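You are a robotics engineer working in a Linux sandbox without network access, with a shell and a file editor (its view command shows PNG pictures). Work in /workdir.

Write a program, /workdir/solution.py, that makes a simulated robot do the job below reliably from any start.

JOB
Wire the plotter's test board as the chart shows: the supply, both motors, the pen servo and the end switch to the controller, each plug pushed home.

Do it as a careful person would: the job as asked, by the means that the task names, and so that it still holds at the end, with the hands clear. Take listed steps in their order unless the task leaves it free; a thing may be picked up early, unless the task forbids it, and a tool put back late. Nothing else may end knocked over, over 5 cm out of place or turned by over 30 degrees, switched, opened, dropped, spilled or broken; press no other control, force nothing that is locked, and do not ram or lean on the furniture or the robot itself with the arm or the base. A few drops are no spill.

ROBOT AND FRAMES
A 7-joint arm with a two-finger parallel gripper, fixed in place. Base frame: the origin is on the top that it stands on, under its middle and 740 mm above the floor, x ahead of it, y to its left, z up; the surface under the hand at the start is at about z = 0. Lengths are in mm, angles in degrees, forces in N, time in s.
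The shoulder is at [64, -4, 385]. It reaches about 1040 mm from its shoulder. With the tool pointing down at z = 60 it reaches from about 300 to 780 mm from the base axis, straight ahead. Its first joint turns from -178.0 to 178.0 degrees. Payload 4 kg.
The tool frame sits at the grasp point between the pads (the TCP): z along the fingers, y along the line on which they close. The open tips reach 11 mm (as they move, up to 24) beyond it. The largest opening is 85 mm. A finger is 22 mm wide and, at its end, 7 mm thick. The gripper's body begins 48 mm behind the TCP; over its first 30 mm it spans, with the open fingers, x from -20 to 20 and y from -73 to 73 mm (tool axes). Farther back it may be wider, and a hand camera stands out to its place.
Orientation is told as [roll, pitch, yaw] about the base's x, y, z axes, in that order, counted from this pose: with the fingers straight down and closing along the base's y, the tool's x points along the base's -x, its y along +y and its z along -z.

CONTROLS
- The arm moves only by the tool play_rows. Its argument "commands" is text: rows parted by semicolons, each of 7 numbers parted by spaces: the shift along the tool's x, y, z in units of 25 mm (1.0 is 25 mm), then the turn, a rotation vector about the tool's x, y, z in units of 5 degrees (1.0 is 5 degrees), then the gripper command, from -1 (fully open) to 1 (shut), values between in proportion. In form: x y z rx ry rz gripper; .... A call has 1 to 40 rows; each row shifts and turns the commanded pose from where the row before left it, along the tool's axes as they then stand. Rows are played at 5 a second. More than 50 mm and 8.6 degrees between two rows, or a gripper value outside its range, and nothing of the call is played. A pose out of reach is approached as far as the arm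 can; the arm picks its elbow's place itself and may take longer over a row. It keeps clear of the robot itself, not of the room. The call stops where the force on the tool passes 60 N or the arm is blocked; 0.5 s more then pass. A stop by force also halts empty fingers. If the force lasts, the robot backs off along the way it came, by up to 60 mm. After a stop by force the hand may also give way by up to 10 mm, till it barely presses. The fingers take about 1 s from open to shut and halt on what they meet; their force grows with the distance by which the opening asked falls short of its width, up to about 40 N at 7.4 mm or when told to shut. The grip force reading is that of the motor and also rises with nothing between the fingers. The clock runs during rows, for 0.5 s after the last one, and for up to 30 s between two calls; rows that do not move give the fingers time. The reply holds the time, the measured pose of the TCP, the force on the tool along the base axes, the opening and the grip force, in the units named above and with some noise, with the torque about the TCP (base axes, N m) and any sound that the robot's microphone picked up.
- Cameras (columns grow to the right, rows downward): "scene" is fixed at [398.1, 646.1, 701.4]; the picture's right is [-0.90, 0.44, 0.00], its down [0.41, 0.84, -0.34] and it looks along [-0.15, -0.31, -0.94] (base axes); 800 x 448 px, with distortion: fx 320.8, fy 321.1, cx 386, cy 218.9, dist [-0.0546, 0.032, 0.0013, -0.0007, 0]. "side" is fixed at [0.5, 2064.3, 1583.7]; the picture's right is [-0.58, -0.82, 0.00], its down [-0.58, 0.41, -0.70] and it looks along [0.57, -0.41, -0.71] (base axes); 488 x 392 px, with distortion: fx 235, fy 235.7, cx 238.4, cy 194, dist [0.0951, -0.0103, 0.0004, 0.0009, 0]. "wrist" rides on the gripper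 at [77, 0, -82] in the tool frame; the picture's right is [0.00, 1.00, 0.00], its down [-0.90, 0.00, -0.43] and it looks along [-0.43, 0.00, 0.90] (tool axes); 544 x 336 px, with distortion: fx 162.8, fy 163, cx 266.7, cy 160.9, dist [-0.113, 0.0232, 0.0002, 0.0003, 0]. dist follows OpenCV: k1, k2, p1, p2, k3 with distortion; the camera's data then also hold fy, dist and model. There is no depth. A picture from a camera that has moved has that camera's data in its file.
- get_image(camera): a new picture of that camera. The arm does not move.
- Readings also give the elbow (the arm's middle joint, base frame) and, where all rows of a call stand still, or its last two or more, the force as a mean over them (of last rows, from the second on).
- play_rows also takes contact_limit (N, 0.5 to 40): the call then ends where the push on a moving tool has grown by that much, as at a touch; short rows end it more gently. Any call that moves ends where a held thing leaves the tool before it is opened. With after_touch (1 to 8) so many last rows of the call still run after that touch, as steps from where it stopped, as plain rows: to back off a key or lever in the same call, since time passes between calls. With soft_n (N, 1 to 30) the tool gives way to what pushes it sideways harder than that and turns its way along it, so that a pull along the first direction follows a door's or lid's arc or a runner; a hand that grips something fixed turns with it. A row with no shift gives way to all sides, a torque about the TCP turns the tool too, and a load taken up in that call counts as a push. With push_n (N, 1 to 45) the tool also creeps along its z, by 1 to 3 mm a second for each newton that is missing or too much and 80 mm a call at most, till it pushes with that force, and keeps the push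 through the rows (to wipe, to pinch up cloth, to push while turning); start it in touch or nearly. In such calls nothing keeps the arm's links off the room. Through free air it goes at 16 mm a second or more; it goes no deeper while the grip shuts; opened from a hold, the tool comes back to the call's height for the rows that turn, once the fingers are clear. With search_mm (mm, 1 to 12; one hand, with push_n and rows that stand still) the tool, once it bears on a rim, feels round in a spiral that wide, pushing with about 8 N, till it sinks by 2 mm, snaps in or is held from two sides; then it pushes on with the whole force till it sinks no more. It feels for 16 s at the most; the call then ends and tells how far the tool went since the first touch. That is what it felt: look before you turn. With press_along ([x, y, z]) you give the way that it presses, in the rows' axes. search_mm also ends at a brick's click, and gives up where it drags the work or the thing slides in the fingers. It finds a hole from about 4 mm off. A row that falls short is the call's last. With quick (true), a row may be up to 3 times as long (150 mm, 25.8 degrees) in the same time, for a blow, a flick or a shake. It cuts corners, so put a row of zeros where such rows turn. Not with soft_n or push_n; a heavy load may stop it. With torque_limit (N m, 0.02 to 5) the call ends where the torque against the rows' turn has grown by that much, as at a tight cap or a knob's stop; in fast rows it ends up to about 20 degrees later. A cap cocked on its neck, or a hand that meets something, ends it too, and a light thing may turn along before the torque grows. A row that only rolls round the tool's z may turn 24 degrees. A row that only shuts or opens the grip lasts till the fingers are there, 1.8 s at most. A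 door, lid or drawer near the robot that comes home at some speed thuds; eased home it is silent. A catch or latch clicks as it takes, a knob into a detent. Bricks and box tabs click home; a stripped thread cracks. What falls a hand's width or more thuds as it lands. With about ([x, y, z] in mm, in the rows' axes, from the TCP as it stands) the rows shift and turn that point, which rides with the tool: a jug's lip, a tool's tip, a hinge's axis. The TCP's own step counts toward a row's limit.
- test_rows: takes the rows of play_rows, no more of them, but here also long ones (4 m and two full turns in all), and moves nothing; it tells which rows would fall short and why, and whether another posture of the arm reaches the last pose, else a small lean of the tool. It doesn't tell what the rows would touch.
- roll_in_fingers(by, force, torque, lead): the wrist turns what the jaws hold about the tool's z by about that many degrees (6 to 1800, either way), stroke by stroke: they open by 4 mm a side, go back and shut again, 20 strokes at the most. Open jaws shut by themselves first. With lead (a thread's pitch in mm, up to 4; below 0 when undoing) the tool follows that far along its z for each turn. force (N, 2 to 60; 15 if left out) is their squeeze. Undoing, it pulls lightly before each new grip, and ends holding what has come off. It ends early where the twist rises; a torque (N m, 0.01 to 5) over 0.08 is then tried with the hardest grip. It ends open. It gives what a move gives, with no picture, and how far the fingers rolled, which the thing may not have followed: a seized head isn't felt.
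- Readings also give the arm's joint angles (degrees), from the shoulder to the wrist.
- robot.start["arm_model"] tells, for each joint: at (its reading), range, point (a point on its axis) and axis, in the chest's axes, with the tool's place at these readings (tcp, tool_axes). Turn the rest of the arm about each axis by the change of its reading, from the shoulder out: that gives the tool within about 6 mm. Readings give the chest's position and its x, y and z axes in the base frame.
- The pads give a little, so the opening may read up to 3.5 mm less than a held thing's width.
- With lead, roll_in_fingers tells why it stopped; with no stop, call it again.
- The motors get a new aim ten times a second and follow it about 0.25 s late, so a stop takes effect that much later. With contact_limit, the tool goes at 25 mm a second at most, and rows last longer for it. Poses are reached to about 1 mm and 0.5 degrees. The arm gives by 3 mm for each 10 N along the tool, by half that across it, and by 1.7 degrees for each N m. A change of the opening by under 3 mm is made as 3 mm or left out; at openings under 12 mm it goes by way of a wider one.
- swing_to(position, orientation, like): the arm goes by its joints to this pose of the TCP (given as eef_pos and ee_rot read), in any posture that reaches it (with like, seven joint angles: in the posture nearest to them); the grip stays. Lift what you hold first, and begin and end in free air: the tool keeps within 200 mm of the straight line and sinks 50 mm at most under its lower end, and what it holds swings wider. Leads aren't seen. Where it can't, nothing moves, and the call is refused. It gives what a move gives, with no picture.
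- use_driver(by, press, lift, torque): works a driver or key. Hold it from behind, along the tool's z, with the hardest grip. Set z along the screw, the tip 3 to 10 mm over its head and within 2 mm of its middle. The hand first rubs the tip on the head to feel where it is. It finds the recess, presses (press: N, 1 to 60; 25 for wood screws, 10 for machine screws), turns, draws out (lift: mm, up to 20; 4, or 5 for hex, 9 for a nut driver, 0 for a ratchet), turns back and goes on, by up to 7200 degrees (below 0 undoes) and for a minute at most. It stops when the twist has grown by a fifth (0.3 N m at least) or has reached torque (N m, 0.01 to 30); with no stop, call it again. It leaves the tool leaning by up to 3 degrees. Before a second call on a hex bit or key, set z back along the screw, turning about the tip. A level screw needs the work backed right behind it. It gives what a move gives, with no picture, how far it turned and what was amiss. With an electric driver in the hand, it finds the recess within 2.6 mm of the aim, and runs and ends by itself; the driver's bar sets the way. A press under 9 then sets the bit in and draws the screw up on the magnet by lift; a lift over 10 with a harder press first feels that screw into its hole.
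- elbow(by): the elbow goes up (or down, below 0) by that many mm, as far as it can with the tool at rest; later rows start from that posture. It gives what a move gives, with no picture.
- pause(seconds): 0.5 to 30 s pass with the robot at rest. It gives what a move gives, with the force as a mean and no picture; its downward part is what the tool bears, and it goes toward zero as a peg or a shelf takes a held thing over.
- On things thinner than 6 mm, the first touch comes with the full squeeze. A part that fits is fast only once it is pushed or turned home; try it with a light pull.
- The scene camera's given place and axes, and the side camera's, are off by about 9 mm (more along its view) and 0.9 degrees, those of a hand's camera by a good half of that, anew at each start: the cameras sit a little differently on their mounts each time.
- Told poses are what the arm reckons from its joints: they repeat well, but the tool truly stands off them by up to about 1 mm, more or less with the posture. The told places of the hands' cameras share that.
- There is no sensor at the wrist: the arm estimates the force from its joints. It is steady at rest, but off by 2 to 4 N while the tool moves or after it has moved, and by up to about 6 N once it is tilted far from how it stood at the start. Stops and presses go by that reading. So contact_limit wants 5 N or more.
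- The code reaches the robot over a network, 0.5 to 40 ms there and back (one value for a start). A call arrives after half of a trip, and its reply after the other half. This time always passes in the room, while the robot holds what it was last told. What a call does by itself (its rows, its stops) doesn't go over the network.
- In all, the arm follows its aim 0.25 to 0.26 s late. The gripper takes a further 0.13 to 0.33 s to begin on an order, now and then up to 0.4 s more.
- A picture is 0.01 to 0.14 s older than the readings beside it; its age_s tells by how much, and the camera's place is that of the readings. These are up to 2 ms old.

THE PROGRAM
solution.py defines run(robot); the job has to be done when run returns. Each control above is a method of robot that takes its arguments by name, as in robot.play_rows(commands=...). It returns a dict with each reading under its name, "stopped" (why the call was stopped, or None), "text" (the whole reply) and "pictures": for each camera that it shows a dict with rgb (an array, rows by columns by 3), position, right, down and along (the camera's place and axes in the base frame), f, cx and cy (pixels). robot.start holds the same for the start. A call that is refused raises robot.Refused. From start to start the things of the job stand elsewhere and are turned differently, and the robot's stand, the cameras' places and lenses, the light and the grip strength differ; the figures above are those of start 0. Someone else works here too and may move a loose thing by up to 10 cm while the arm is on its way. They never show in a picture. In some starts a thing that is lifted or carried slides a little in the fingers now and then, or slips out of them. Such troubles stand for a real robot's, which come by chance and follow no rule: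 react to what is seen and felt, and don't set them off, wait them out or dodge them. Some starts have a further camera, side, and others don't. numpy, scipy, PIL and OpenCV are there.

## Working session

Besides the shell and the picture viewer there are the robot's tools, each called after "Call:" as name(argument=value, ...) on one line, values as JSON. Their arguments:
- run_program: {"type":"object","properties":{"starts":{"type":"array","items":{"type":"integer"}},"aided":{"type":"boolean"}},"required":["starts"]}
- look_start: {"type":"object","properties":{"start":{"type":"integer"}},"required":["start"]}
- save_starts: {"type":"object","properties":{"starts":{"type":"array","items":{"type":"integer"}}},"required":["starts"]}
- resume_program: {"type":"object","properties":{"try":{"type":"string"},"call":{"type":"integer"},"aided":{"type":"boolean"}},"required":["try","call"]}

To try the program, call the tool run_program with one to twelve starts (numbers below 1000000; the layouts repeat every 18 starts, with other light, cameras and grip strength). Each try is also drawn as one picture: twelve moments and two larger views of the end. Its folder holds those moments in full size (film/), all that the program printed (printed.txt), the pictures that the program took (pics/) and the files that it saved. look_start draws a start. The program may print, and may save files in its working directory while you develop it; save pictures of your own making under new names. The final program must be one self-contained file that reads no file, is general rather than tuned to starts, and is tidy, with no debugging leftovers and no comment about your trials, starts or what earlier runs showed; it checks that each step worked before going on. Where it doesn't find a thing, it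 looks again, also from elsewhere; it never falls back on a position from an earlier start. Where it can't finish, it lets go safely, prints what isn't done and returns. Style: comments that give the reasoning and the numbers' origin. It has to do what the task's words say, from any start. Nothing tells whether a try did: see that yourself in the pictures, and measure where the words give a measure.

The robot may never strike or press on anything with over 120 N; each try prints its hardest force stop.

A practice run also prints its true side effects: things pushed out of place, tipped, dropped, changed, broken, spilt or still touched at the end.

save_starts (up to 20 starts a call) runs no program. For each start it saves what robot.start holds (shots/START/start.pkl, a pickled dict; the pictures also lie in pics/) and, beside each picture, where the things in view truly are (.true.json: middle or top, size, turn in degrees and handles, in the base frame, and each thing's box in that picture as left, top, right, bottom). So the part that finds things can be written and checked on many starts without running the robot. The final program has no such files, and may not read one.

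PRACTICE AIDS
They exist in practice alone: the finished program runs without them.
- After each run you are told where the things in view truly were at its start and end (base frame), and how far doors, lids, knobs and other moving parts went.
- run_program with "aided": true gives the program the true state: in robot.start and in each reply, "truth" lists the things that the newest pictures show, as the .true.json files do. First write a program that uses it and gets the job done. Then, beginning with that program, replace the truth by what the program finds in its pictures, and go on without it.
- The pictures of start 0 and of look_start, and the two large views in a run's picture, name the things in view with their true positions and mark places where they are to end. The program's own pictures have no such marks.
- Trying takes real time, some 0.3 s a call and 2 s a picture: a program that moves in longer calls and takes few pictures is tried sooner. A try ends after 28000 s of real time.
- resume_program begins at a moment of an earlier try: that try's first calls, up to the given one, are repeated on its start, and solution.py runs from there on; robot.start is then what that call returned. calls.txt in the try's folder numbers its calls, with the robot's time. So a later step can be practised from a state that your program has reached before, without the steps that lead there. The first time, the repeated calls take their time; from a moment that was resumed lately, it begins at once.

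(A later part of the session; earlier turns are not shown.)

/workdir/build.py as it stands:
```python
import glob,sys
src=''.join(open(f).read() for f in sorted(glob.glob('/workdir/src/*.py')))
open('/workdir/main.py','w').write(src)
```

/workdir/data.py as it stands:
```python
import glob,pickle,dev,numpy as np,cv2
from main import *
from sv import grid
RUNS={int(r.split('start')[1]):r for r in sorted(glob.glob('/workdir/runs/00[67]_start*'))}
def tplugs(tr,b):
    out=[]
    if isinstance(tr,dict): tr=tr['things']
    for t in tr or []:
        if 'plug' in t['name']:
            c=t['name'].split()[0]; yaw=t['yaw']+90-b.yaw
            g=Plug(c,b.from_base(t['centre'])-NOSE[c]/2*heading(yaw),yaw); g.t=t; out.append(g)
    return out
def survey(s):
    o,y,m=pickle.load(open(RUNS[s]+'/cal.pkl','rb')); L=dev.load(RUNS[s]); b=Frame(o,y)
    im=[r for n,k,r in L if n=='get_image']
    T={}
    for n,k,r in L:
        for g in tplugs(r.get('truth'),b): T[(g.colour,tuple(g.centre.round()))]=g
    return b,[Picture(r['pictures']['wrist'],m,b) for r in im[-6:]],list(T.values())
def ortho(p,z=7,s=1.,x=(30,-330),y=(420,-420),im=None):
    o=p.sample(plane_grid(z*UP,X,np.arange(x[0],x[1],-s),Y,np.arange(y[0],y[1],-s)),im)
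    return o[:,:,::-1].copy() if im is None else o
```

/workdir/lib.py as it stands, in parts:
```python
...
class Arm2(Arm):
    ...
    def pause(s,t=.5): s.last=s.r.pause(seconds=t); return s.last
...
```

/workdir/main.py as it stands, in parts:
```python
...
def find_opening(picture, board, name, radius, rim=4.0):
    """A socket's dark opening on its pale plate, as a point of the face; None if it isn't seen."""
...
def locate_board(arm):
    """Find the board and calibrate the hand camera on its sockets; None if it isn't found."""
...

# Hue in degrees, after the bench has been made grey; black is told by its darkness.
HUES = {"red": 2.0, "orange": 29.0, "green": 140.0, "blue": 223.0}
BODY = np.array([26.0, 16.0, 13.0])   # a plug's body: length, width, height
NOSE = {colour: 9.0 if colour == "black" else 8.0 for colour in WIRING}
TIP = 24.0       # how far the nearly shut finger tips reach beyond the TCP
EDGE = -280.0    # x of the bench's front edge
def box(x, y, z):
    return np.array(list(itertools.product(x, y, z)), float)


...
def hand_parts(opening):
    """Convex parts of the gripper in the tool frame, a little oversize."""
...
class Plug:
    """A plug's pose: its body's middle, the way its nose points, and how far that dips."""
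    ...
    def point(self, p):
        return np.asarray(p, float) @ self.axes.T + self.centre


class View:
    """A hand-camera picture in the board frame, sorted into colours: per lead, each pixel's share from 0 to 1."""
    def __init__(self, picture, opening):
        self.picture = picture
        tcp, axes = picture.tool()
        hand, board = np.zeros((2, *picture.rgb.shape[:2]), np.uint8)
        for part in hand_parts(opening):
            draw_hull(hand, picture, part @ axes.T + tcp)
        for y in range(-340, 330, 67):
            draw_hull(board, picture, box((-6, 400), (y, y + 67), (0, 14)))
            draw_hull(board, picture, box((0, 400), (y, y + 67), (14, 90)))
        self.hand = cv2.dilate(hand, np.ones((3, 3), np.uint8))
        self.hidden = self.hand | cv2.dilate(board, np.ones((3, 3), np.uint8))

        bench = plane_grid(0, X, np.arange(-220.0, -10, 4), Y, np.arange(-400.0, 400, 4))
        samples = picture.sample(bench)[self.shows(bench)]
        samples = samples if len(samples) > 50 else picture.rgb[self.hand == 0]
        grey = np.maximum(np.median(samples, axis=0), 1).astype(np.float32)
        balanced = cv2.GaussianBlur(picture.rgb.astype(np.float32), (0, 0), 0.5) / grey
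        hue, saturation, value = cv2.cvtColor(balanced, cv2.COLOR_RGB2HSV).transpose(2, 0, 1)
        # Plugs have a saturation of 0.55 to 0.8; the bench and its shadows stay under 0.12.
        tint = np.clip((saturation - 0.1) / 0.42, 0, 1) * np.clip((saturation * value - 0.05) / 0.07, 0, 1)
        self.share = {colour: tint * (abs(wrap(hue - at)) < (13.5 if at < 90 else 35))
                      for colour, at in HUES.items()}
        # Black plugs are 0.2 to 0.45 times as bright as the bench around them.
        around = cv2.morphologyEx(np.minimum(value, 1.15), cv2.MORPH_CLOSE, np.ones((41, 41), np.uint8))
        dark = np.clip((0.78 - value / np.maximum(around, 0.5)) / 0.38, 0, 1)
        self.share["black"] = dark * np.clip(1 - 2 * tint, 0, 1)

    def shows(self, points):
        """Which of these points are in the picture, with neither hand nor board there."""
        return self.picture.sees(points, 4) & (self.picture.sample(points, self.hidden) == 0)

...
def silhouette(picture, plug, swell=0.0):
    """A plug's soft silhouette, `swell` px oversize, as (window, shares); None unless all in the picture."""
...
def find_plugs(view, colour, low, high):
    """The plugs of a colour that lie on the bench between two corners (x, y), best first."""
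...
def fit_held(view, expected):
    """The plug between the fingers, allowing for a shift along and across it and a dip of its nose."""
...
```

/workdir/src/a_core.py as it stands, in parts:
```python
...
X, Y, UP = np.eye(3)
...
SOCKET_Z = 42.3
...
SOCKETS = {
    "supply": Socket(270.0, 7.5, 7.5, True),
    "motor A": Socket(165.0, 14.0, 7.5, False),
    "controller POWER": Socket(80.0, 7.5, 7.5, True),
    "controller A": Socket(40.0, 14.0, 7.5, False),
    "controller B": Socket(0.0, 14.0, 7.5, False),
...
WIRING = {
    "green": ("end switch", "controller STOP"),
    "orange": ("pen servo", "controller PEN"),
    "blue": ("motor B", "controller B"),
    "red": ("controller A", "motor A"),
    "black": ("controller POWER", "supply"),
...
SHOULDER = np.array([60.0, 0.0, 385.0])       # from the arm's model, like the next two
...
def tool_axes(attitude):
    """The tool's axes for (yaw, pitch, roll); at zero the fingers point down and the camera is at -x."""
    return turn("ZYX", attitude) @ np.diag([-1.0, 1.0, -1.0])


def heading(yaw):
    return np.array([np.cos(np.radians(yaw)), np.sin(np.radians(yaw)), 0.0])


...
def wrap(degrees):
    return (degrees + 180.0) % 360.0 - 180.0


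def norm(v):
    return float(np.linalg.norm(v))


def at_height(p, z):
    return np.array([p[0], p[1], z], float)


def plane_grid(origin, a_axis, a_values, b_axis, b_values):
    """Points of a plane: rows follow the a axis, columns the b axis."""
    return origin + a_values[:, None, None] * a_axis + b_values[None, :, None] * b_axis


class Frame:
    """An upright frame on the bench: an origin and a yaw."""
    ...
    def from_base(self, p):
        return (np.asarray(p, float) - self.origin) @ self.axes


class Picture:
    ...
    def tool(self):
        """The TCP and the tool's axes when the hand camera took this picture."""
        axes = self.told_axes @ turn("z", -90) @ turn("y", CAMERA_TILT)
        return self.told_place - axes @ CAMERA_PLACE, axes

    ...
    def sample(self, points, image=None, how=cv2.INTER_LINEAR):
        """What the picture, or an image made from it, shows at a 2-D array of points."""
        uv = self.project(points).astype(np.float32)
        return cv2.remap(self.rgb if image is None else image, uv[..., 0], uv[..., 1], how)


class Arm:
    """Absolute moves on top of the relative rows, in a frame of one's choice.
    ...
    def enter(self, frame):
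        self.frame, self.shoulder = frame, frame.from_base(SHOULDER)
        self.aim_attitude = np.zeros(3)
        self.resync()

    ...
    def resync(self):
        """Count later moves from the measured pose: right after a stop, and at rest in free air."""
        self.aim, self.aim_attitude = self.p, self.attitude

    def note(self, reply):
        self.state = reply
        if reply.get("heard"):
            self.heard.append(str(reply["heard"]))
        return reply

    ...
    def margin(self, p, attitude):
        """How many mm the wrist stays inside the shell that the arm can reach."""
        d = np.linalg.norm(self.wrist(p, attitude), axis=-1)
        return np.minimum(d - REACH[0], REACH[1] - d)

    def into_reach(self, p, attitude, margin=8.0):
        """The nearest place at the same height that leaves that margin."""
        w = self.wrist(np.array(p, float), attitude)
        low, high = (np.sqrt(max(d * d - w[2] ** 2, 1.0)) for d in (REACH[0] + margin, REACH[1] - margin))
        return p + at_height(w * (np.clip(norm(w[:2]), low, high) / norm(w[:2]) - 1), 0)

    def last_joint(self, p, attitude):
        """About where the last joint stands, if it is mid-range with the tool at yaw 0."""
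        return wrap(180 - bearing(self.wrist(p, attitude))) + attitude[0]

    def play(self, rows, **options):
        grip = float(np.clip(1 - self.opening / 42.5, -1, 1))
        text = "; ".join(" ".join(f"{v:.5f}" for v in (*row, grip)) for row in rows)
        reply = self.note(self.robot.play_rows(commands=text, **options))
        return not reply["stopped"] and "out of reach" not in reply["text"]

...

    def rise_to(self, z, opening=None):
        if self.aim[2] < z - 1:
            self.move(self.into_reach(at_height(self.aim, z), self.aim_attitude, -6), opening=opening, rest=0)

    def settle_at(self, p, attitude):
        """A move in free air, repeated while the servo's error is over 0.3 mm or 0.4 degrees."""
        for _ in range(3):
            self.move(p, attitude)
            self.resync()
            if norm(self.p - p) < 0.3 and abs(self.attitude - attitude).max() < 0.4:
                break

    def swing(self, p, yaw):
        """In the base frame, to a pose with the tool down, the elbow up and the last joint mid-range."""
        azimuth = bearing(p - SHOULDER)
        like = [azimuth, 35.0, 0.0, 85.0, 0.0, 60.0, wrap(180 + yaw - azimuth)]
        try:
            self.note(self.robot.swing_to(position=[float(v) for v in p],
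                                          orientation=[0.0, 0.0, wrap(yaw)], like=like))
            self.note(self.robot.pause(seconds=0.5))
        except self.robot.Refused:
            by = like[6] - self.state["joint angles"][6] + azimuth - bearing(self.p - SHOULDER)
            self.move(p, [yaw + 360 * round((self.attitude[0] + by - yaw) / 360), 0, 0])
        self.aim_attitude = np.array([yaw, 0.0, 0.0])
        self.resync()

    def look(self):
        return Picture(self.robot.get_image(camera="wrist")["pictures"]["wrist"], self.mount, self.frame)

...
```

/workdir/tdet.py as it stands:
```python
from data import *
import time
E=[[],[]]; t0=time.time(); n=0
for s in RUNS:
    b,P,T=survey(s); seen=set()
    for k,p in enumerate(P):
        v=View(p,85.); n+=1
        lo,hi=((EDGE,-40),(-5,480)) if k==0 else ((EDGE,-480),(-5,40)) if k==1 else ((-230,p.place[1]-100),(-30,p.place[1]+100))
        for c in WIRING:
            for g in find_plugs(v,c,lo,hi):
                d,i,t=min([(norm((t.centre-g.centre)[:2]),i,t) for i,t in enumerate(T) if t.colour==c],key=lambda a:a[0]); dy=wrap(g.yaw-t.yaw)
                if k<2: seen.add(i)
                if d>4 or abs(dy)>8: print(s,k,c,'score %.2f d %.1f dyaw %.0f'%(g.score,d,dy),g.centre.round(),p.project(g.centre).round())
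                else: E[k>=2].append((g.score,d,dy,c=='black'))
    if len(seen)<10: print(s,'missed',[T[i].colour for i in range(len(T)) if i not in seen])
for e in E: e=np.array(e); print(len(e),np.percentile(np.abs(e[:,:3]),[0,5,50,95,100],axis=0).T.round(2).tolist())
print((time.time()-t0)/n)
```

View /workdir/v/a.png

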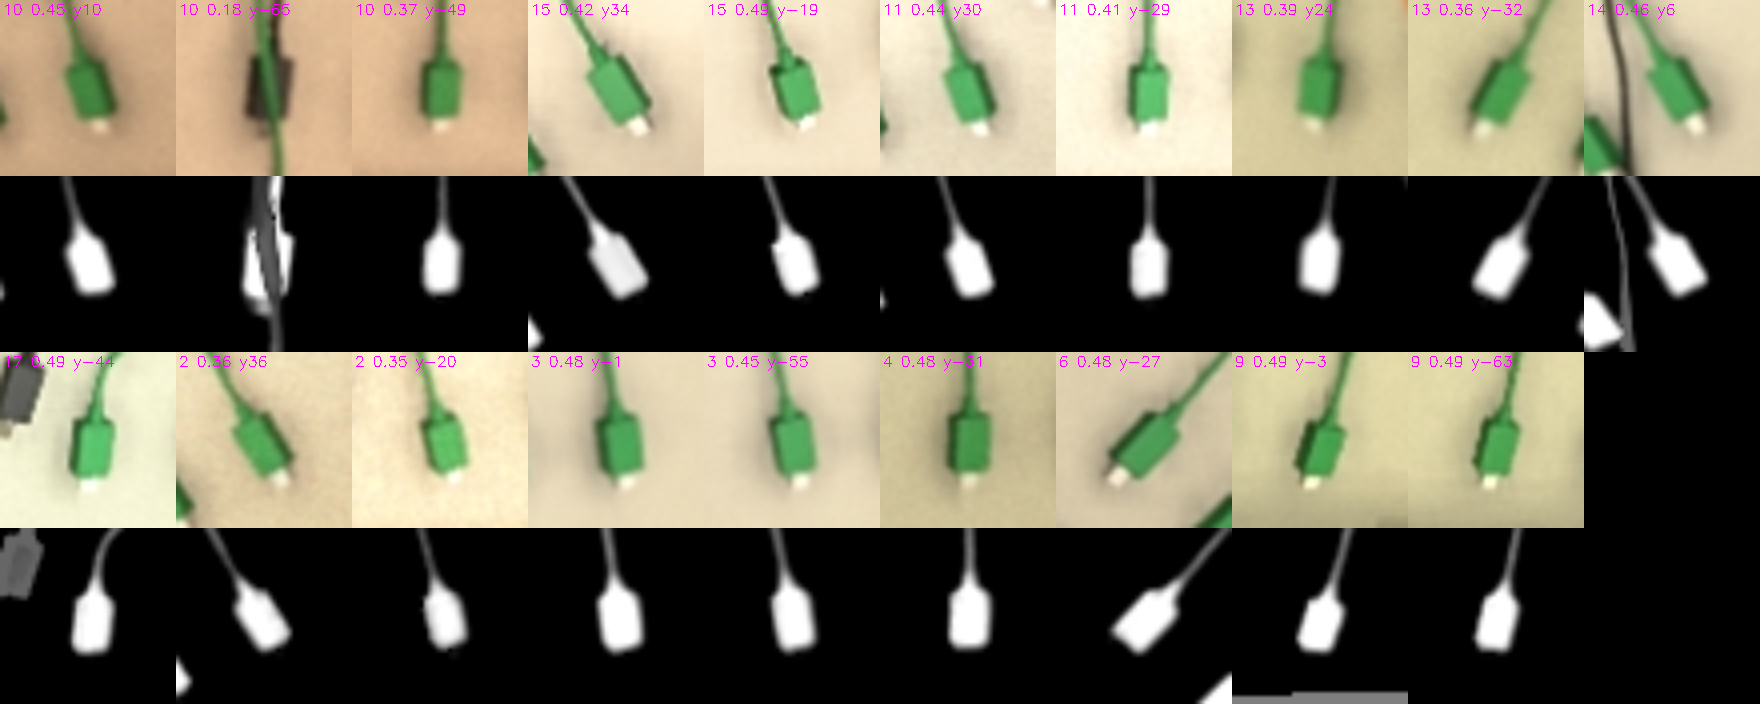

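```bash
cd /workdir && python3 - <<'EOF'
s=open('src/c_plugs.py').read()
s=s.replace('''# Hue in degrees, after the bench has been made grey; black is told by its darkness.
HUES = {"red": 2.0, "orange": 29.0, "green": 140.0, "blue": 223.0}''','''# Once the bench has been made grey: hue, its tolerance, and the saturation of a pixel
# that is half plug and half bench. Black is told by its darkness.
HUES = {"red": (2, 13.5, 0.29), "orange": (29, 13.5, 0.33), "green": (140, 35, 0.22), "blue": (223, 35, 0.28)}''')
a=s.index('        # Plugs have a saturation'); b=s.index('        # Black plugs are')
s=s[:a]+'''        # The bench and its shadows stay under a saturation of 0.1; in the dark, saturation is only grain.
        lit = np.clip((saturation * value - 0.05) / 0.07, 0, 1)
        self.share = {colour: lit * np.clip((saturation - 0.09) / (half - 0.09) / 2, 0, 1) * (abs(wrap(hue - at)) < wide)
                      for colour, (at, wide, half) in HUES.items()}
'''+s[b:]
s=s.replace("dark * np.clip(1 - 2 * tint, 0, 1)","dark * np.clip(1 - 2 * lit * np.clip((saturation - 0.1) / 0.42, 0, 1), 0, 1)")
open('src/c_plugs.py','w').write(s)
EOF
cat > src/d_hands.py <<'EOF'


# ---------------------------------------------------------------- handling one plug

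CARRY_Z = 105.0   # TCP height at which a held plug clears the wired ones (49 mm) and their cables
STIFFNESS = 1.3   # N for each mm that the arm is sent sideways past an obstacle, as measured

# How the tool stands to a lying plug: its yaw less the plug's, its pitch and its roll.
Grip = namedtuple("Grip", "twist pitch roll")
# A plug in the hand: the grip, and the plug's middle from the TCP in the tool frame.
Hold = namedtuple("Hold", "colour grip offset")

# Boxes (low corner, high corner) round the board's base, its parts and the motors' tops.
BOARD_BOXES = [((-5, -335, -50), (92, 320, 14)), ((0, -315, 0), (92, 310, 62)), ((14, -185, 0), (92, 195, 88))]
CAMERA_BOX = box((40, 100), (-45, 45), (-115, -65))   # the hand camera's housing, oversize


def grip_pose(plug, grip, opening=26.0):
    """TCP and attitude for a grip on a lying plug, with the fingers' lowest corner 1 mm over the bench."""
    attitude = np.array([plug.yaw + grip.twist, grip.pitch, grip.roll], float)
    along = tool_axes(attitude)[:, 2]
    pitch, roll = np.radians([grip.pitch, grip.roll])
    # 2 mm behind the middle, the fingers end 4 mm short of the sockets' face once the plug is home.
    # Fingers that lean toward the face need more room, as it rises 19 mm over their tips.
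    back = 2.0 + (19.0 * np.tan(pitch) if pitch > 0 and abs(grip.twist) < 90 else 0.0)
    through = at_height(plug.centre - min(back, 7.0) * heading(plug.yaw), 9.0)
    tips_z = 1.0 + 11.0 * abs(np.sin(pitch)) + (opening / 2 + 7.0) * abs(np.sin(roll))
    return through + along * ((tips_z - 9.0) / along[2] - TIP), attitude


def is_free(arm, p, attitude, opening, wired):
    """Whether the arm can take a pose without the hand meeting the board or a wired plug."""
    if arm.margin(p, attitude) < 0 or abs(arm.last_joint(p, attitude)) > 166:
        return False
    if p[0] < -130:
        return True
    points = np.concatenate([*hand_parts(opening), CAMERA_BOX]) @ tool_axes(attitude).T + p
    boxes = BOARD_BOXES + [((-42, SOCKETS[name].y - 14, 0), (0, SOCKETS[name].y + 14, 50)) for name in wired]
    return not any(((points > low) & (points < high)).all(1).any() for low, high in boxes)


def tilts_at(arm, name):
    """The (pitch, roll) pairs at which the hand reaches a socket, most upright first.

    The plug is gripped at that pitch, so it stays level; a roll turns it, which only a round one may."""
    rolls = range(-24, 25, 3) if SOCKETS[name].is_round else [0]
    tilts = []
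    for pitch, roll in itertools.product(range(-28, 17, 4), rolls):
        attitude = [0, pitch, roll]
        home = np.array([-15.0, SOCKETS[name].y, SOCKET_Z]) - 19 * tool_axes(attitude)[:, 2]
        # From the start of the approach to the end of the push, which aims 12 mm too deep.
        if min(arm.margin(home + shift * X, attitude) for shift in (-22, 12)) >= 0:
            tilts.append((pitch, roll))
    return sorted(tilts, key=lambda tilt: abs(tilt[0]) + 1.5 * abs(tilt[1]))


def wiring_grip(arm, plug, name, wired):
    """A grip on a plug with which it can go straight into a socket, or None."""
    pitches = list(dict.fromkeys(pitch for pitch, _ in tilts_at(arm, name)))
    # Jaws that close 20 degrees askew turn the plug square to them.
    grips = (Grip(twist, pitch, 0) for twist in (0, -20, 20) for pitch in pitches)
    return next((grip for grip in grips if is_free(arm, *grip_pose(plug, grip), 30.0, wired)), None)


# Grips for only moving a plug, plainest first. Pitched below -28 the camera would meet the
# bench; rolled by over 20, the upper finger would miss the plug.
MOVING_GRIPS = sorted(
    (Grip(*grip) for grip in itertools.product((0, -20, 20, -180, -200, -160), range(-28, 43, 7), range(-20, 21, 5))),
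    key=lambda g: abs(g.pitch) + 2.5 * abs(g.roll) + 0.6 * abs((g.twist + 90) % 180 - 90) + 8 * (g.twist < -90))


def moving_grip(arm, plug, wired):
    """The plainest grip that reaches a plug, or None."""
    return next((grip for grip in MOVING_GRIPS if is_free(arm, *grip_pose(plug, grip), 30.0, wired)), None)


def hover_over(arm, plug, grip):
    """Look at a plug from over its grip; returns the view and the plug as seen there, if it is there."""
    p, attitude = grip_pose(plug, grip)
    axes = tool_axes(attitude)
    over = p - 62 * axes[:, 2] - 20 * axes[:, 0]
    over[2] = max(over[2], 92.0)
    arm.rise_to(over[2])
    view = View(arm.look_from(over, attitude, 56.0), 56.0)
    plugs = find_plugs(view, plug.colour, plug.centre[:2] - 35, plug.centre[:2] + 35)
    return view, min(plugs, key=lambda seen: norm(seen.centre - plug.centre) - 30 * seen.score, default=None)


def ways_in(view, plug):
    """Ways for the fingers to come at a plug, as (opening, shift along it), the clearest first.

    Where a cable lies across or beside the plug, they land before or behind it and sweep it off."""
    window, shares = silhouette(view.picture, plug, swell=1.5)
    things = np.clip(sum(view.share.values()), 0, 1).astype(np.float32)
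    things[window] *= 1 - shares
    things[view.hidden > 0] = 0.05

    def covered(opening, shift):
        across = np.arange(8.0, opening / 2 + 9)
        cells = plane_grid((shift - 2) * X - 3 * UP, X, np.arange(-13.0, 14), Y, np.r_[-across, across])
        return float(view.picture.sample(plug.point(cells), things).sum())   # mm2

    ways = {(28.0, 0.0): 0, (23.0, 0.0): 5, (23.0, -16.0): 20, (23.0, 16.0): 22, (23.0, -30.0): 26,
            (23.0, 30.0): 28, (23.0, -45.0): 34, (23.0, 45.0): 36}   # a head start for the plain ones
    return sorted((way for way in ways if plug.point([way[1], 0, 0])[0] < -25 or way[1] == 0),
                  key=lambda way: ways[way] + covered(*way))


def touch_down(arm, p, attitude):
    """Come down to a pose along the fingers, gently over the last 14 mm; how far short of it a touch ended that."""
    along = tool_axes(attitude)[:, 2]
    arm.move(p - 14 * along, attitude, step=20)
    arm.resync()
    arm.move(p + 2.5 * along, attitude, step=3, rest=0, contact_limit=6)
    arm.move(arm.aim - 2.5 * along)
    arm.resync()
    return float(arm.p[2] - p[2])


def pick(arm, plug, grip, way):
    """Grip a lying plug and lift it; returns the hold, or None if the fingers found nothing."""
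    opening, shift = way
    opening += 0.4 * abs((grip.twist + 90) % 180 - 90) + 0.2 * abs(grip.roll)
    p, attitude = grip_pose(plug, grip, opening)
    along = tool_axes(attitude)[:, 2]
    landing = p + shift * heading(plug.yaw)
    arm.move(landing - 45 * along, attitude, opening, rest=1)
    short = touch_down(arm, landing, attitude)
    # On a 4 mm cable the fingers still reach the plug's upper half; on anything taller they don't.
    if short < 7.5:
        arm.move(p + (short if short > 2.5 and not shift else 0.0) * UP, attitude, step=6, rest=1)
        arm.move(opening=0.0, rest=5)
    hold = None
    if short < 7.5 and arm.width > 9:
        # The jaws centre the plug, and the bench has set its height.
        offset = (at_height(plug.centre, BODY[2] / 2) - arm.p) @ tool_axes(arm.attitude)
        hold = Hold(plug.colour, grip._replace(twist=-180 * (grip.twist < -90)), offset * [1, 0, 1])
    else:
        arm.move(opening=opening, rest=3)
    arm.move(arm.aim - 25 * along, step=12, rest=0)
    arm.rise_to(CARRY_Z)
    return hold if arm.width > 9 else None


def let_go(arm, opening=27.0):
    """Open just clear of a plug and leave along the fingers."""
    arm.move(opening=opening, rest=4)
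    arm.move(arm.aim - 35 * tool_axes(arm.aim_attitude)[:, 2], step=12, rest=0)


def holding_pose(hold, centre, yaw):
    attitude = np.array([yaw + hold.grip.twist, hold.grip.pitch, hold.grip.roll], float)
    return centre - tool_axes(attitude) @ hold.offset, attitude


def put_down(arm, hold, spot):
    """Lay a held plug on the bench; False if it was lost on the way."""
    p, attitude = holding_pose(hold, at_height(spot.centre, BODY[2] / 2), spot.yaw)
    arm.rise_to(CARRY_Z)
    arm.move(arm.into_reach(at_height(p, CARRY_Z), attitude, 0), attitude, step=25, rest=0)
    kept = arm.width > 9
    if kept:
        touch_down(arm, p, attitude)
    let_go(arm, 27.0 + 0.2 * abs(hold.grip.roll))
    return kept


def push_home(arm, p, attitude, limit):
    """From a pose with the nose at the face, push in steps till the plug snaps in; leaves the arm unloaded.

    Plugs snap at 12 to 15 N, and they slide in the fingers from about 28 N on."""
    arm.pause(0.5)
    rest_force, count = arm.force, len(arm.heard)
    for depth in np.arange(10.0, 32.0, 3.0):
        arm.move(p + depth * X, attitude, step=2.0)
        push = (rest_force - arm.force)[0]
        if "snap" in " ".join(arm.heard[count:]) or push > limit or arm.width < 9:
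            break
    arm.move(arm.aim - (arm.aim - arm.p)[0] * X, step=4.0)
    return "snap" in " ".join(arm.heard[count:])


def insert(arm, hold, name):
    """Carry a held plug to its socket and push it home; True if it snapped in. If not, it is drawn back."""
    roll = next(roll for pitch, roll in tilts_at(arm, name) if pitch == hold.grip.pitch)
    attitude = np.array([0.0, hold.grip.pitch, roll])
    ahead = BODY[0] / 2 + NOSE[hold.colour]
    before = np.array([-14 - ahead, SOCKETS[name].y, SOCKET_Z]) - tool_axes(attitude) @ hold.offset
    arm.move(arm.into_reach(at_height(before - 8 * X, CARRY_Z), attitude, 0), attitude, step=25, rest=0)
    if arm.width < 9:
        return False
    arm.move(before, attitude, step=15, rest=3)
    arm.resync()

    # Plug and opening are in one picture, so the camera's own errors drop out of their offset.
    view = View(arm.look(), arm.width)
    tcp, axes = view.picture.tool()
    expected = Plug(hold.colour, tcp + axes @ hold.offset, arm.attitude[0], arm.attitude[1] - hold.grip.pitch)
    plug = fit_held(view, expected)
    shift = plug.centre - expected.centre
    opening = find_opening(view.picture, Frame(), name, 4.0, rim=2.5)
    if plug.score < 0.4 or abs(shift[0]) > 4 or abs(plug.pitch) > 8 or abs(arm.width - BODY[1]) > 1.2:
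        return False
    aside = (SOCKETS[name].y if opening is None else opening[1]) - plug.centre[1]
    at_face = np.array([before[0] + 14 - shift[0], arm.p[1] + aside, before[2]])

    arm.settle_at(at_face - 4 * X, attitude)
    if push_home(arm, at_face, attitude, 18.0):
        return True
    arm.move(at_face - 2 * X, attitude, step=4.0)
    count = len(arm.heard)
    arm.play([[0.0] * 6] * 3, push_n=12, search_mm=5, press_along=[float(v) for v in X @ tool_axes(attitude)])
    arm.resync()
    if "snap" in " ".join(arm.heard[count:]) or push_home(arm, np.r_[at_face[0], arm.p[1:]], attitude, 22.0):
        return True
    arm.move(before, attitude, step=4.0)
    return False
EOF
cat > src/e_plan.py <<'EOF'


# ---------------------------------------------------------------- choosing what to do

CABLE = 340.0   # a lead's length between its strain reliefs
SPAN = 305.0    # how far apart a lead's plugs get before one drags the other


def loop_distance(colour, x, y):
    """How far places lie outside the arch that a lead makes once it is wired (below 0 inside)."""
    low, high = (SOCKETS[name].y for name in WIRING[colour])
    radius = (high - low) / 2
    centre_x = -35.0 - (CABLE - np.pi * radius) / 2   # two straight legs from the plugs' tails, then a half circle
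    return np.hypot(np.minimum(x - centre_x, 0), y - low - radius) - radius


class Scene:
    """The loose plugs, and a map of where each lead covers the bench, from views of its two halves."""

    STEP = 2.0
    XS, YS = np.arange(EDGE + 10, -8, STEP), np.arange(-480, 480, STEP)

    def __init__(self, arm, wanted, high=200.0):
        """`wanted` tells how many loose plugs there are of each colour."""
        arm.rise_to(CARRY_Z)
        sides = (1, -1) if arm.aim[1] > 0 else (-1, 1)
        views = [View(arm.look_from([-110, 170 * side, high], [0, 0, 0], 85.0), 85.0) for side in sides]
        middle = np.mean([view.picture.place[1] for view in views])
        grid = plane_grid(3 * UP, X, self.XS, Y, self.YS)
        self.plugs = {colour: [] for colour in WIRING}
        self.maps = {colour: np.zeros(grid.shape[:2], np.float32) for colour in WIRING}
        for side, view in zip(sides, views):
            low, top = sorted((middle - 40 * side, 480.0 * side))
            for colour in WIRING:
                seen = view.picture.sample(grid, view.share[colour].astype(np.float32)) * view.shows(grid)
                self.maps[colour] += seen * (side * (self.YS - middle) > 0) * (seen > 0.2)
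                if wanted[colour]:
                    self.plugs[colour] += find_plugs(view, colour, (EDGE, low), (-5, top))
        for colour, plugs in self.plugs.items():
            best = []
            for plug in sorted(plugs, key=lambda plug: -plug.score):
                if len(best) < wanted[colour] and all(norm(plug.centre - other.centre) > 12 for other in best):
                    best.append(plug)
            self.plugs[colour] = sorted(best, key=lambda plug: plug.centre[1])

    def clutter(self, colour, size):
        """A function of (x, y): how many mm2 other leads cover in a square of that size there."""
        others = sum(cover for other, cover in self.maps.items() if other != colour)
        total = cv2.boxFilter(others, -1, (int(size / self.STEP),) * 2, normalize=False) * self.STEP ** 2

        def at(x, y):
            return total[np.clip(np.searchsorted(self.XS, x), 0, len(self.XS) - 1),
                         np.clip(np.searchsorted(self.YS, y), 0, len(self.YS) - 1)]
        return at


class Job:
    """Looks, chooses one move of one plug, makes it, and looks again."""

    def __init__(self, arm):
        self.arm = arm
        self.wired = set()
        self.misses = {colour: 0 for colour in WIRING}

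    def open_sockets(self, colour):
        return [name for name in WIRING[colour] if name not in self.wired]

    def order(self, scene):
        """The order of the remaining leads that lays the fewest arches over waiting plugs."""
        arm = self.arm

        def trouble(first, later):
            total = 0.0
            ys = [plug.centre[1] for plug in scene.plugs[first]] + [SOCKETS[name].y for name in WIRING[first]]
            for plug in scene.plugs[later]:
                if loop_distance(first, *plug.centre[:2]) < 26:   # it has to be moved, worse where the reach is short
                    total += 1 + np.clip((40 - arm.margin([-200, plug.centre[1], 25], [0, 0, 0])) / 40, 0, 2)
                elif min(ys) < plug.centre[1] < max(ys):           # the cable is drawn over it
                    total += 0.3 if plug.centre[0] > -180 else 0.1
            return total

        leads = [colour for colour in WIRING if self.open_sockets(colour)]
        table = {pair: trouble(*pair) for pair in itertools.permutations(leads, 2)}
        # A half-wired lead goes first, and one with a plug that isn't seen goes last.
        haste = {colour: 20 * (len(self.open_sockets(colour)) == 1)
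                 - 30 * (len(scene.plugs[colour]) < len(self.open_sockets(colour))) for colour in leads}
        return min(itertools.permutations(leads), key=lambda order: sum(
            table[pair] for pair in itertools.combinations(order, 2))
            + sum(i * haste[colour] for i, colour in enumerate(order)))

    def mate_of(self, scene, plug):
        """Where the lead's other plug is, loose or wired; None if that isn't known."""
        places = [other.centre for other in scene.plugs[plug.colour] if norm(other.centre - plug.centre) > 12]
        places += [np.array([-13, SOCKETS[name].y, SOCKET_Z]) for name in WIRING[plug.colour] if name in self.wired]
        return max(places, key=lambda place: norm(place - plug.centre), default=None)

    def spot_for(self, scene, plug, grip, wish, name=None, avoid=()):
        """The free place near `wish` to lay a plug: outside the arches of the leads `avoid`,
        on its own side of its mate, and such that it can go on from there to the socket `name`."""
        arm, mate = self.arm, self.mate_of(scene, plug)
        x, y = np.meshgrid(np.arange(-210.0, -69, 7), np.arange(-350.0, 351, 7))
        cost = np.hypot(x - wish[0], y - wish[1]) + 2.0 * scene.clutter(plug.colour, 56)(x - 4, y)
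        for other in scene.plugs.values():   # its cable will lie behind it, and should cover no plug there
            for centre in (p.centre for p in other if p.colour != plug.colour):
                cost += 60 * ((centre[0] < x) & (abs(centre[1] - y) < 28))
        for colour in avoid:
            cost += 25 * np.maximum(34 - loop_distance(colour, x, y), 0)
        for socket in (SOCKETS[name] for name in self.wired):   # cables leave wired plugs up in the air
            cost += 300 * ((x > -130) & (abs(y - socket.y) < 40))
        if mate is not None:
            apart = np.hypot(x - mate[0], y - mate[1])
            cost += 10 * np.maximum(48 - apart, 0) + 10 * np.maximum(apart - SPAN + 35, 0)
            cost += 2 * np.maximum(35 - (y - mate[1]) * np.sign(plug.centre[1] - mate[1]), 0)
        square = grip._replace(twist=-180 * (grip.twist < -90))
        for i in np.argsort(cost, axis=None)[:600]:
            for yaw in (0, 30, -30, 60, -60):
                spot = Plug(plug.colour, [x.flat[i], y.flat[i], BODY[2] / 2], yaw)
                if (is_free(arm, *grip_pose(spot, square), 30.0, self.wired)
                        and arm.margin(at_height(spot.centre, 25), [0, 0, 0]) > (15 if name else -25)):
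                    return spot
        return None

    def choose(self, scene):
        """The next move as (plug, socket or None, wished place, leads whose arches to keep out of)."""
        order = self.order(scene)
        colour = order[0]
        plugs, names = scene.plugs[colour], self.open_sockets(colour)
        if len(names) == 2:
            in_the_way = [(plug, order[:i]) for i, later in enumerate(order) for plug in scene.plugs[later]
                          if i and loop_distance(colour, *plug.centre[:2]) < 26 and self.misses[later] < 4]
            if in_the_way:
                plug, earlier = min(in_the_way, key=lambda pair: pair[0].centre[0])
                return plug, None, plug.centre, earlier
        if not plugs:
            return None
        if len(plugs) == 1:
            name = min(names, key=lambda name: abs(SOCKETS[name].y - plugs[0].centre[1]))
            return plugs[0], name, None, ()

        # The plugs keep their order along the board, else the lead gets a kink. The one ahead goes first.
        way = 1 if sum(SOCKETS[name].y for name in names) > sum(plug.centre[1] for plug in plugs) else -1
        (behind, near), (ahead, far) = list(zip(plugs, names))[::way]
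        goal = np.array([-25.0, SOCKETS[far].y, 0.0])
        pull = behind.centre - goal
        dragged = [goal + pull * length / norm(pull) for length in np.arange(SPAN - 15, norm(pull) - 25, 10)]
        clutter = scene.clutter(colour, 56)
        if len(dragged) < 12 and all(clutter(*place[:2]) < 20 for place in dragged):
            return ahead, far, None, ()
        if way * (ahead.centre[1] - SOCKETS[near].y) > -15:
            return behind, near, None, ()
        if norm(ahead.centre - behind.centre) < 170:
            return ahead, None, (-150.0, SOCKETS[near].y + 30 * way), ()
        return behind, None, ahead.centre - 60 * way * Y, ()

    def take(self, plug, name):
        """Pick a plug up, with a grip for the socket `name` if there is one. Returns (hold, fit to wire)."""
        arm = self.arm
        for _ in range(3):
            grip = wiring_grip(arm, plug, name, self.wired) if name else None
            direct = grip is not None
            grip = grip or moving_grip(arm, plug, self.wired)
            if grip is None:
                break
            view, seen = hover_over(arm, plug, grip)
            if seen is None:
                break
            steady = norm(seen.centre - plug.centre) < 8 and abs(seen.yaw - plug.yaw) < 15
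            plug = seen
            p, attitude = grip_pose(plug, grip)
            if steady and arm.margin(p, attitude) > -5:
                ways = ways_in(view, plug)
                return pick(arm, plug, grip, ways[self.misses[plug.colour] % 3]), direct
        return None, False

    def act(self, scene, plug, name, wish, avoid):
        """Make one move; True if it went as meant."""
        arm = self.arm
        hold, direct = self.take(plug, name)
        if hold is None:
            return False
        if direct and insert(arm, hold, name):
            self.wired.add(name)
            let_go(arm)
            return True
        if arm.width < 9:
            return False
        wish = (-110.0, SOCKETS[name].y) if name else wish
        spot = self.spot_for(scene, plug, hold.grip, wish, name, avoid) or plug
        return put_down(arm, hold, spot) and not direct

    def work(self):
        for _ in range(45):
            if len(self.wired) == len(SOCKETS):
                return
            scene = Scene(self.arm, {colour: len(self.open_sockets(colour)) for colour in WIRING})
            move = self.choose(scene)
            if move is None:
                return
            colour = move[0].colour
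            self.misses[colour] = 0 if self.act(scene, *move) else self.misses[colour] + 1
            if self.misses[colour] > 4:
                return


def run(robot):
    arm = Arm(robot)
    board = locate_board(arm)
    if board is None:
        print("Not done: the test board wasn't found, so nothing is wired.")
        return
    arm.enter(board)
    job = Job(arm)
    job.work()
    arm.rise_to(CARRY_Z)
    arm.look_from([-150, 0, 220], [0, 0, 0], 85.0)
    left = [name for name in SOCKETS if name not in job.wired]
    print("Not done: no plug is home in " + ", ".join(left) + "." if left else "All ten plugs are home.")
EOF
python3 - <<'EOF'
s=open('/workdir/src/a_core.py').read()
s=s.replace('''    def rise_to(self''','''    def pause(self, seconds):
        self.note(self.robot.pause(seconds=seconds))

    def rise_to(self''').replace("            self.note(self.robot.pause(seconds=0.5))\n","            self.pause(0.5)\n")
open('/workdir/src/a_core.py','w').write(s)
EOF
cat > dev.py <<'EOF'
"development wrapper: records every call and reply, and traces the program's functions"
import pickle,numpy as np,time,functools
R=None
class Rec:
    def __init__(s,robot):
        global R; R=s
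        s._r=robot; s.Refused=robot.Refused; s.start=robot.start; s.f=open('log.pkl','wb'); s.n=0; s.t=0; s.t0=time.time(); s.dump('start',{},robot.start); s.tr=open('trace.txt','w')
    def dump(s,name,k,r):
        r=dict(r); r['pictures']={c:dict(p) for c,p in (r.get('pictures') or {}).items()}; r['real']=time.time()-s.t0
        pickle.dump((name,k,r),s.f); s.f.flush()
    def __getattr__(s,name):
        f=getattr(s._r,name)
        def g(**k):
            r=f(**k); s.n+=1; s.t=r.get('time',s.t); s.dump(name,k,r)
            if r.get('heard') or (r.get('stopped') and 'contact_limit' not in k): say('   !',name,r.get('heard'),r.get('stopped'))
            if 'out of reach' in r['text']: say('   ! reach',r['text'][-200:].replace('\n',' '))
            return r
        return g
def say(*a):
    R.tr.write(f'[{R.n} {R.t:.0f}s] '+' '.join(fmt(x) for x in a)+'\n'); R.tr.flush()
def fmt(x):
    n=type(x).__name__
    if n=='Plug': return f'<{x.colour} {x.centre[0]:.1f},{x.centre[1]:.1f} yaw{x.yaw:.0f}'+(f' z{x.centre[2]:.1f} p{x.pitch:.1f}' if x.centre[2]>15 else '')+f' s{x.score:.2f}>'
    if n in('View','Arm','Scene','Job','Picture','Frame'): return ''
    if isinstance(x,(float,np.floating)): return f'{x:.1f}'
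    if isinstance(x,(list,tuple,np.ndarray)): return '('+','.join(fmt(v) for v in x)+')'
    if isinstance(x,set): return ''
    return str(x)
def tag(name,**k):
    pickle.dump(('tag',dict(name=name,**k),{}),R.f); R.f.flush()
def trace(owner,name,post=None,pre=False):
    f=getattr(owner,name)
    @functools.wraps(f)
    def g(*a,**k):
        tag(name)
        if pre: say(name+'...',*a)
        r=f(*a,**k)
        if post: say(name,*post(a,r))
        else: say(name,*([] if pre else a),'->',r)
        return r
    setattr(owner,name,g)
def load(run):
    out=[]
    with open(f'{run}/log.pkl','rb') as f:
        while True:
            try: out.append(pickle.load(f))
            except (EOFError,pickle.UnpicklingError): return out
def hook(M):
    def cal(a,r):
        if r is not None: tag('cal',o=r.origin,y=r.yaw,m=a[0].mount)
        return (r and r.origin,r and r.yaw,a[0].mount)
    trace(M,'locate_board',cal)
    trace(M.Scene,'__init__',lambda a,r:[p for v in a[0].plugs.values() for p in v])
    trace(M.Job,'order',lambda a,r:[r]); trace(M.Job,'choose',lambda a,r:[r]); trace(M.Job,'spot_for',lambda a,r:[r]); trace(M.Job,'act',lambda a,r:[r])
    trace(M,'hover_over',lambda a,r:[a[2],r[1]]); trace(M,'touch_down',lambda a,r:[r])
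    trace(M,'pick',lambda a,r:[a[3],r,'w',a[0].width]); trace(M,'put_down',lambda a,r:[r])
    trace(M,'fit_held',lambda a,r:[r,'shift',r.centre-a[1].centre]); trace(M,'push_home',lambda a,r:[r,'x',(a[0].p-a[1])]); trace(M,'insert',lambda a,r:[a[2],r])
EOF
cat > solution.py <<'EOF'
import sys,time; sys.path.insert(0,'/workdir')
import main,dev
def run(robot):
    robot=dev.Rec(robot); dev.hook(main)
    main.run(robot)
    print('real',round(time.time()-robot.t0))
EOF
python3 build.py && python3 tdet.py && cat > tplan.py <<'EOF'
from data import *
import time
class FA(Arm):
    def __init__(s,b,P):
        s.frame=b; s.shoulder=b.from_base(SHOULDER); s.P=list(P[:2]); s.aim=np.array([0,10,200.])
    def rise_to(s,z): pass
    def look_from(s,*a): return s.P.pop(0)
for s in sorted(RUNS):
    b,P,T=survey(s); arm=FA(b,P); t=time.time(); sc=Scene(arm,{c:2 for c in WIRING}); j=Job(arm); t1=time.time()
    m=j.choose(sc); g=moving_grip(arm,m[0],set())
    print(s,j.order(sc),dev.fmt(m[:2]),dev.fmt(g),dev.fmt(m[1] or j.spot_for(sc,m[0],g,m[2],None,m[3])),[dev.fmt(moving_grip(arm,p,set())) for p in sc.plugs['red']],[tilts_at(arm,n)[:1] for n in('supply','motor B','pen servo','end switch')],'%.1f %.1f'%(t1-t,time.time()-t1))
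EOF
python3 tplan.py | tr -d "'"
```

```text
10 missed ['black']
189 [[0.48, 0.63, 0.76, 0.84, 0.93], [0.09, 0.45, 1.37, 2.54, 3.28], [0.01, 0.03, 0.99, 2.9, 5.08]]
215 [[0.37, 0.67, 0.87, 0.92, 0.94], [0.03, 0.28, 1.09, 2.32, 3.35], [0.01, 0.01, 0.81, 1.9, 3.08]]
0.64400514960289
0 (orange, black, blue, green, red) (<black -98.8,-104.5 yaw-23 s0.80>,None) (0,0,0) <black -182.0,-98.0 yaw0 s0.00> [(0,14,0), (0,28,0)] [[(4, 3)], [(0, 0)], [(0, 0)], [(-8, 0)]] 1.8 0.0
1 (black, green, orange, blue, red) (<orange -90.5,112.7 yaw29 s0.82>,None) (0,0,0) <orange -161.0,98.0 yaw0 s0.00> [(0,0,0), (0,7,0)] [[(0, 0)], [(-4, 0)], [(-16, 0)], [(-20, 0)]] 1.6 0.0
2 (green, orange, red, black, blue) (<black -104.5,-80.5 yaw6 s0.73>,None) (0,0,0) <black -189.0,-112.0 yaw0 s0.00> [(0,21,0), (-20,28,0)] [[(4, 6)], [(0, 0)], [(0, 0)], [(-4, 0)]] 1.8 0.0
3 (orange, red, black, green, blue) (<green -100.5,-56.0 yaw19 s0.70>,None) (0,0,0) <green -161.0,-56.0 yaw0 s0.00> [(0,0,0), (0,0,10)] [[(0, 6)], [(0, 0)], [(0, 0)], [(-12, 0)]] 1.8 0.0
4 (red, black, blue, green, orange) (<orange -145.5,143.5 yaw25 s0.77>,None) (0,0,0) <orange -189.0,154.0 yaw0 s0.00> [(0,0,0), (0,0,0)] [[(0, 0)], [(0, 0)], [(-8, 0)], [(-16, 0)]] 1.9 0.0
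5 (orange, red, black, green, blue) (<black -103.0,-168.2 yaw-8 s0.84>,None) (0,0,0) <black -175.0,-189.0 yaw0 s0.00> [(0,0,5), (0,0,15)] [[(0, 6)], [(0, 0)], [(0, 0)], [(-12, 0)]] 1.9 0.0
6 (green, orange, red, black, blue) (<blue -85.0,-215.5 yaw15 s0.77>,None) (0,0,0) <blue -175.0,-217.0 yaw0 s0.00> [(0,28,0), (-20,35,0)] [[(4, 9)], [(0, 0)], [(0, 0)], [(0, 0)]] 1.8 0.0
7 (green, orange, red, black, blue) (<black -140.5,-153.8 yaw-3 s0.79>,None) (0,0,0) <black -182.0,-168.0 yaw0 s0.00> [(0,21,0), (-20,28,0)] [[(4, 3)], [(0, 0)], [(0, 0)], [(-8, 0)]] 1.7 0.0
9 (green, orange, red, black, blue) (<black -139.2,-146.2 yaw28 s0.65>,None) (0,0,0) <black -189.0,-147.0 yaw0 s0.00> [(0,0,0), (0,0,0)] [[(0, 0)], [(0, 0)], [(-8, 0)], [(-12, 0)]] 1.8 0.0
10 (green, blue, orange, red, black) (<blue -143.0,-206.8 yaw10 s0.77>,None) (0,0,0) <blue -175.0,-217.0 yaw0 s0.00> [(0,0,0), (0,0,5)] [[(0, 0)], [(0, 0)], [(0, 0)], [(-4, 0)]] 3.0 0.0
11 (green, orange, red, black, blue) (<black -90.8,-167.8 yaw0 s0.73>,None) (0,0,0) <black -182.0,-168.0 yaw0 s0.00> [(0,7,0), (-20,14,0)] [[(4, 0)], [(0, 0)], [(0, 0)], [(0, 0)]] 1.8 0.0
12 (green, orange, red, black, blue) (<blue -96.8,-238.0 yaw3 s0.81>,None) (0,0,0) <blue -161.0,-259.0 yaw0 s0.00> [(0,7,5), (-20,28,0)] [[(0, 3)], [(0, 0)], [(-4, 0)], [(-20, 0)]] 1.9 0.0
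13 (green, orange, red, black, blue) (<black -83.5,-101.2 yaw11 s0.69>,None) (0,0,0) <black -161.0,-56.0 yaw0 s0.00> [(0,0,0), (0,0,0)] [[(0, 0)], [(0, 0)], [(-8, 0)], [(-12, 0)]] 1.8 0.0
14 (green, orange, red, black, blue) (<black -49.8,-93.0 yaw-4 s0.68>,None) (0,0,0) <black -175.0,-238.0 yaw0 s0.00> [(0,0,5), (0,0,15)] [[(0, 6)], [(0, 0)], [(0, 0)], [(-12, 0)]] 2.1 0.0
15 (green, orange, red, black, blue) (<black -69.8,-166.2 yaw18 s0.69>,None) (0,0,0) <black -182.0,-168.0 yaw0 s0.00> [(0,0,20), (-20,28,20)] [[(4, 15)], [(0, 0)], [(0, 0)], [(0, 0)]] 1.9 0.1
17 (red, black, green, blue, orange) (<green -95.0,15.5 yaw1 s0.74>,None) (0,0,0) <green -70.0,0.0 yaw0 s0.00> [(0,0,5), (0,0,15)] [[(0, 6)], [(0, 0)], [(0, 0)], [(-12, 0)]] 2.0 0.0
```

```bash
cd /workdir && python3 - <<'EOF'
s=open('src/e_plan.py').read()
a=s.index('        def trouble(first'); b=s.index('    def mate_of')
s=s[:a]+'''        def trouble(first, plug):
            ys = [other.centre[1] for other in scene.plugs[first]] + [SOCKETS[name].y for name in WIRING[first]]
            if loop_distance(first, *plug.centre[:2]) < 26:   # it has to be moved, worse where the reach is short
                return 1 + np.clip((40 - arm.margin([-200, plug.centre[1], 25], [0, 0, 0])) / 40, 0, 2)
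            # Else the cable may still be drawn over it.
            return (min(ys) < plug.centre[1] < max(ys)) * (0.3 if plug.centre[0] > -170 else 0.1)

        leads = [colour for colour in WIRING if self.open_sockets(colour)]
        table = {(first, plug): trouble(first, plug) for first in leads for later in leads for plug in scene.plugs[later]}
        # A half-wired lead goes first, and one with a plug that isn't seen goes last.
        haste = {colour: 20 * (len(self.open_sockets(colour)) == 1)
                 - 30 * (len(scene.plugs[colour]) < len(self.open_sockets(colour))) for colour in leads}

        def cost(order):
            return sum(i * haste[later] + sum(max(table[first, plug] for first in order[:i]) for plug in scene.plugs[later])
                       for i, later in enumerate(order) if i)
        return min(itertools.permutations(leads), key=cost)

'''+s[b:]
open('src/e_plan.py','w').write(s)
EOF
python3 build.py; python3 tplan.py | tr -d "'" | cut -c1-140
```

```text
0 (blue, green, orange, red, black) (<green -99.2,-10.1 yaw-5 s0.78>,None) (0,0,0) <green -140.0,21.0 yaw0 s0.00> [(0,14,0), (0,28,0)] [[(4,
1 (green, orange, blue, red, black) (<black -90.8,-130.5 yaw19 s0.79>,None) (0,0,0) <black -189.0,-133.0 yaw0 s0.00> [(0,0,0), (0,7,0)] [[(0
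2 (green, orange, blue, red, black) (<black -104.5,-80.5 yaw6 s0.73>,None) (0,0,0) <black -196.0,-112.0 yaw0 s0.00> [(0,21,0), (-20,28,0)] [
3 (green, orange, blue, red, black) (<blue -97.0,-260.8 yaw-13 s0.77>,None) (0,0,0) <blue -147.0,-280.0 yaw0 s0.00> [(0,0,0), (0,0,10)] [[(0
4 (blue, green, orange, red, black) (<black -112.0,-170.8 yaw-12 s0.81>,None) (0,0,0) <black -196.0,-259.0 yaw0 s0.00> [(0,0,0), (0,0,0)] [[
5 (green, orange, blue, red, black) (<blue -152.0,-240.8 yaw-14 s0.84>,None) (0,0,0) <blue -168.0,-245.0 yaw0 s0.00> [(0,0,5), (0,0,15)] [[(
6 (green, orange, blue, red, black) (<blue -85.0,-215.5 yaw15 s0.77>,None) (0,0,0) <blue -175.0,-217.0 yaw0 s0.00> [(0,28,0), (-20,35,0)] [[
7 (green, orange, blue, red, black) (<black -140.5,-153.8 yaw-3 s0.79>,None) (0,0,0) <black -182.0,-168.0 yaw0 s0.00> [(0,21,0), (-20,28,0)]
9 (green, orange, blue, red, black) (<black -139.2,-146.2 yaw28 s0.65>,None) (0,0,0) <black -189.0,-147.0 yaw0 s0.00> [(0,0,0), (0,0,0)] [[(
10 (green, orange, blue, red, black) (<blue -143.0,-206.8 yaw10 s0.77>,None) (0,0,0) <blue -175.0,-217.0 yaw0 s0.00> [(0,0,0), (0,0,5)] [[(0
11 (green, orange, blue, red, black) (<black -90.8,-167.8 yaw0 s0.73>,None) (0,0,0) <black -182.0,-168.0 yaw0 s0.00> [(0,7,0), (-20,14,0)] [
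12 (green, orange, red, black, blue) (<blue -96.8,-238.0 yaw3 s0.81>,None) (0,0,0) <blue -161.0,-259.0 yaw0 s0.00> [(0,7,5), (-20,28,0)] [[(
13 (green, orange, blue, red, black) (<black -83.5,-101.2 yaw11 s0.69>,None) (0,0,0) <black -196.0,-84.0 yaw0 s0.00> [(0,0,0), (0,0,0)] [[(0
14 (green, orange, blue, red, black) (<black -49.8,-93.0 yaw-4 s0.68>,None) (0,0,0) <black -175.0,-238.0 yaw0 s0.00> [(0,0,5), (0,0,15)] [[(
15 (green, orange, blue, red, black) (<black -69.8,-166.2 yaw18 s0.69>,None) (0,0,0) <black -182.0,-168.0 yaw0 s0.00> [(0,0,20), (-20,28,20)
17 (red, black, blue, green, orange) (<green -95.0,15.5 yaw1 s0.74>,None) (0,0,0) <green -203.0,98.0 yaw0 s0.00> [(0,0,5), (0,0,15)] [[(0, 6
```

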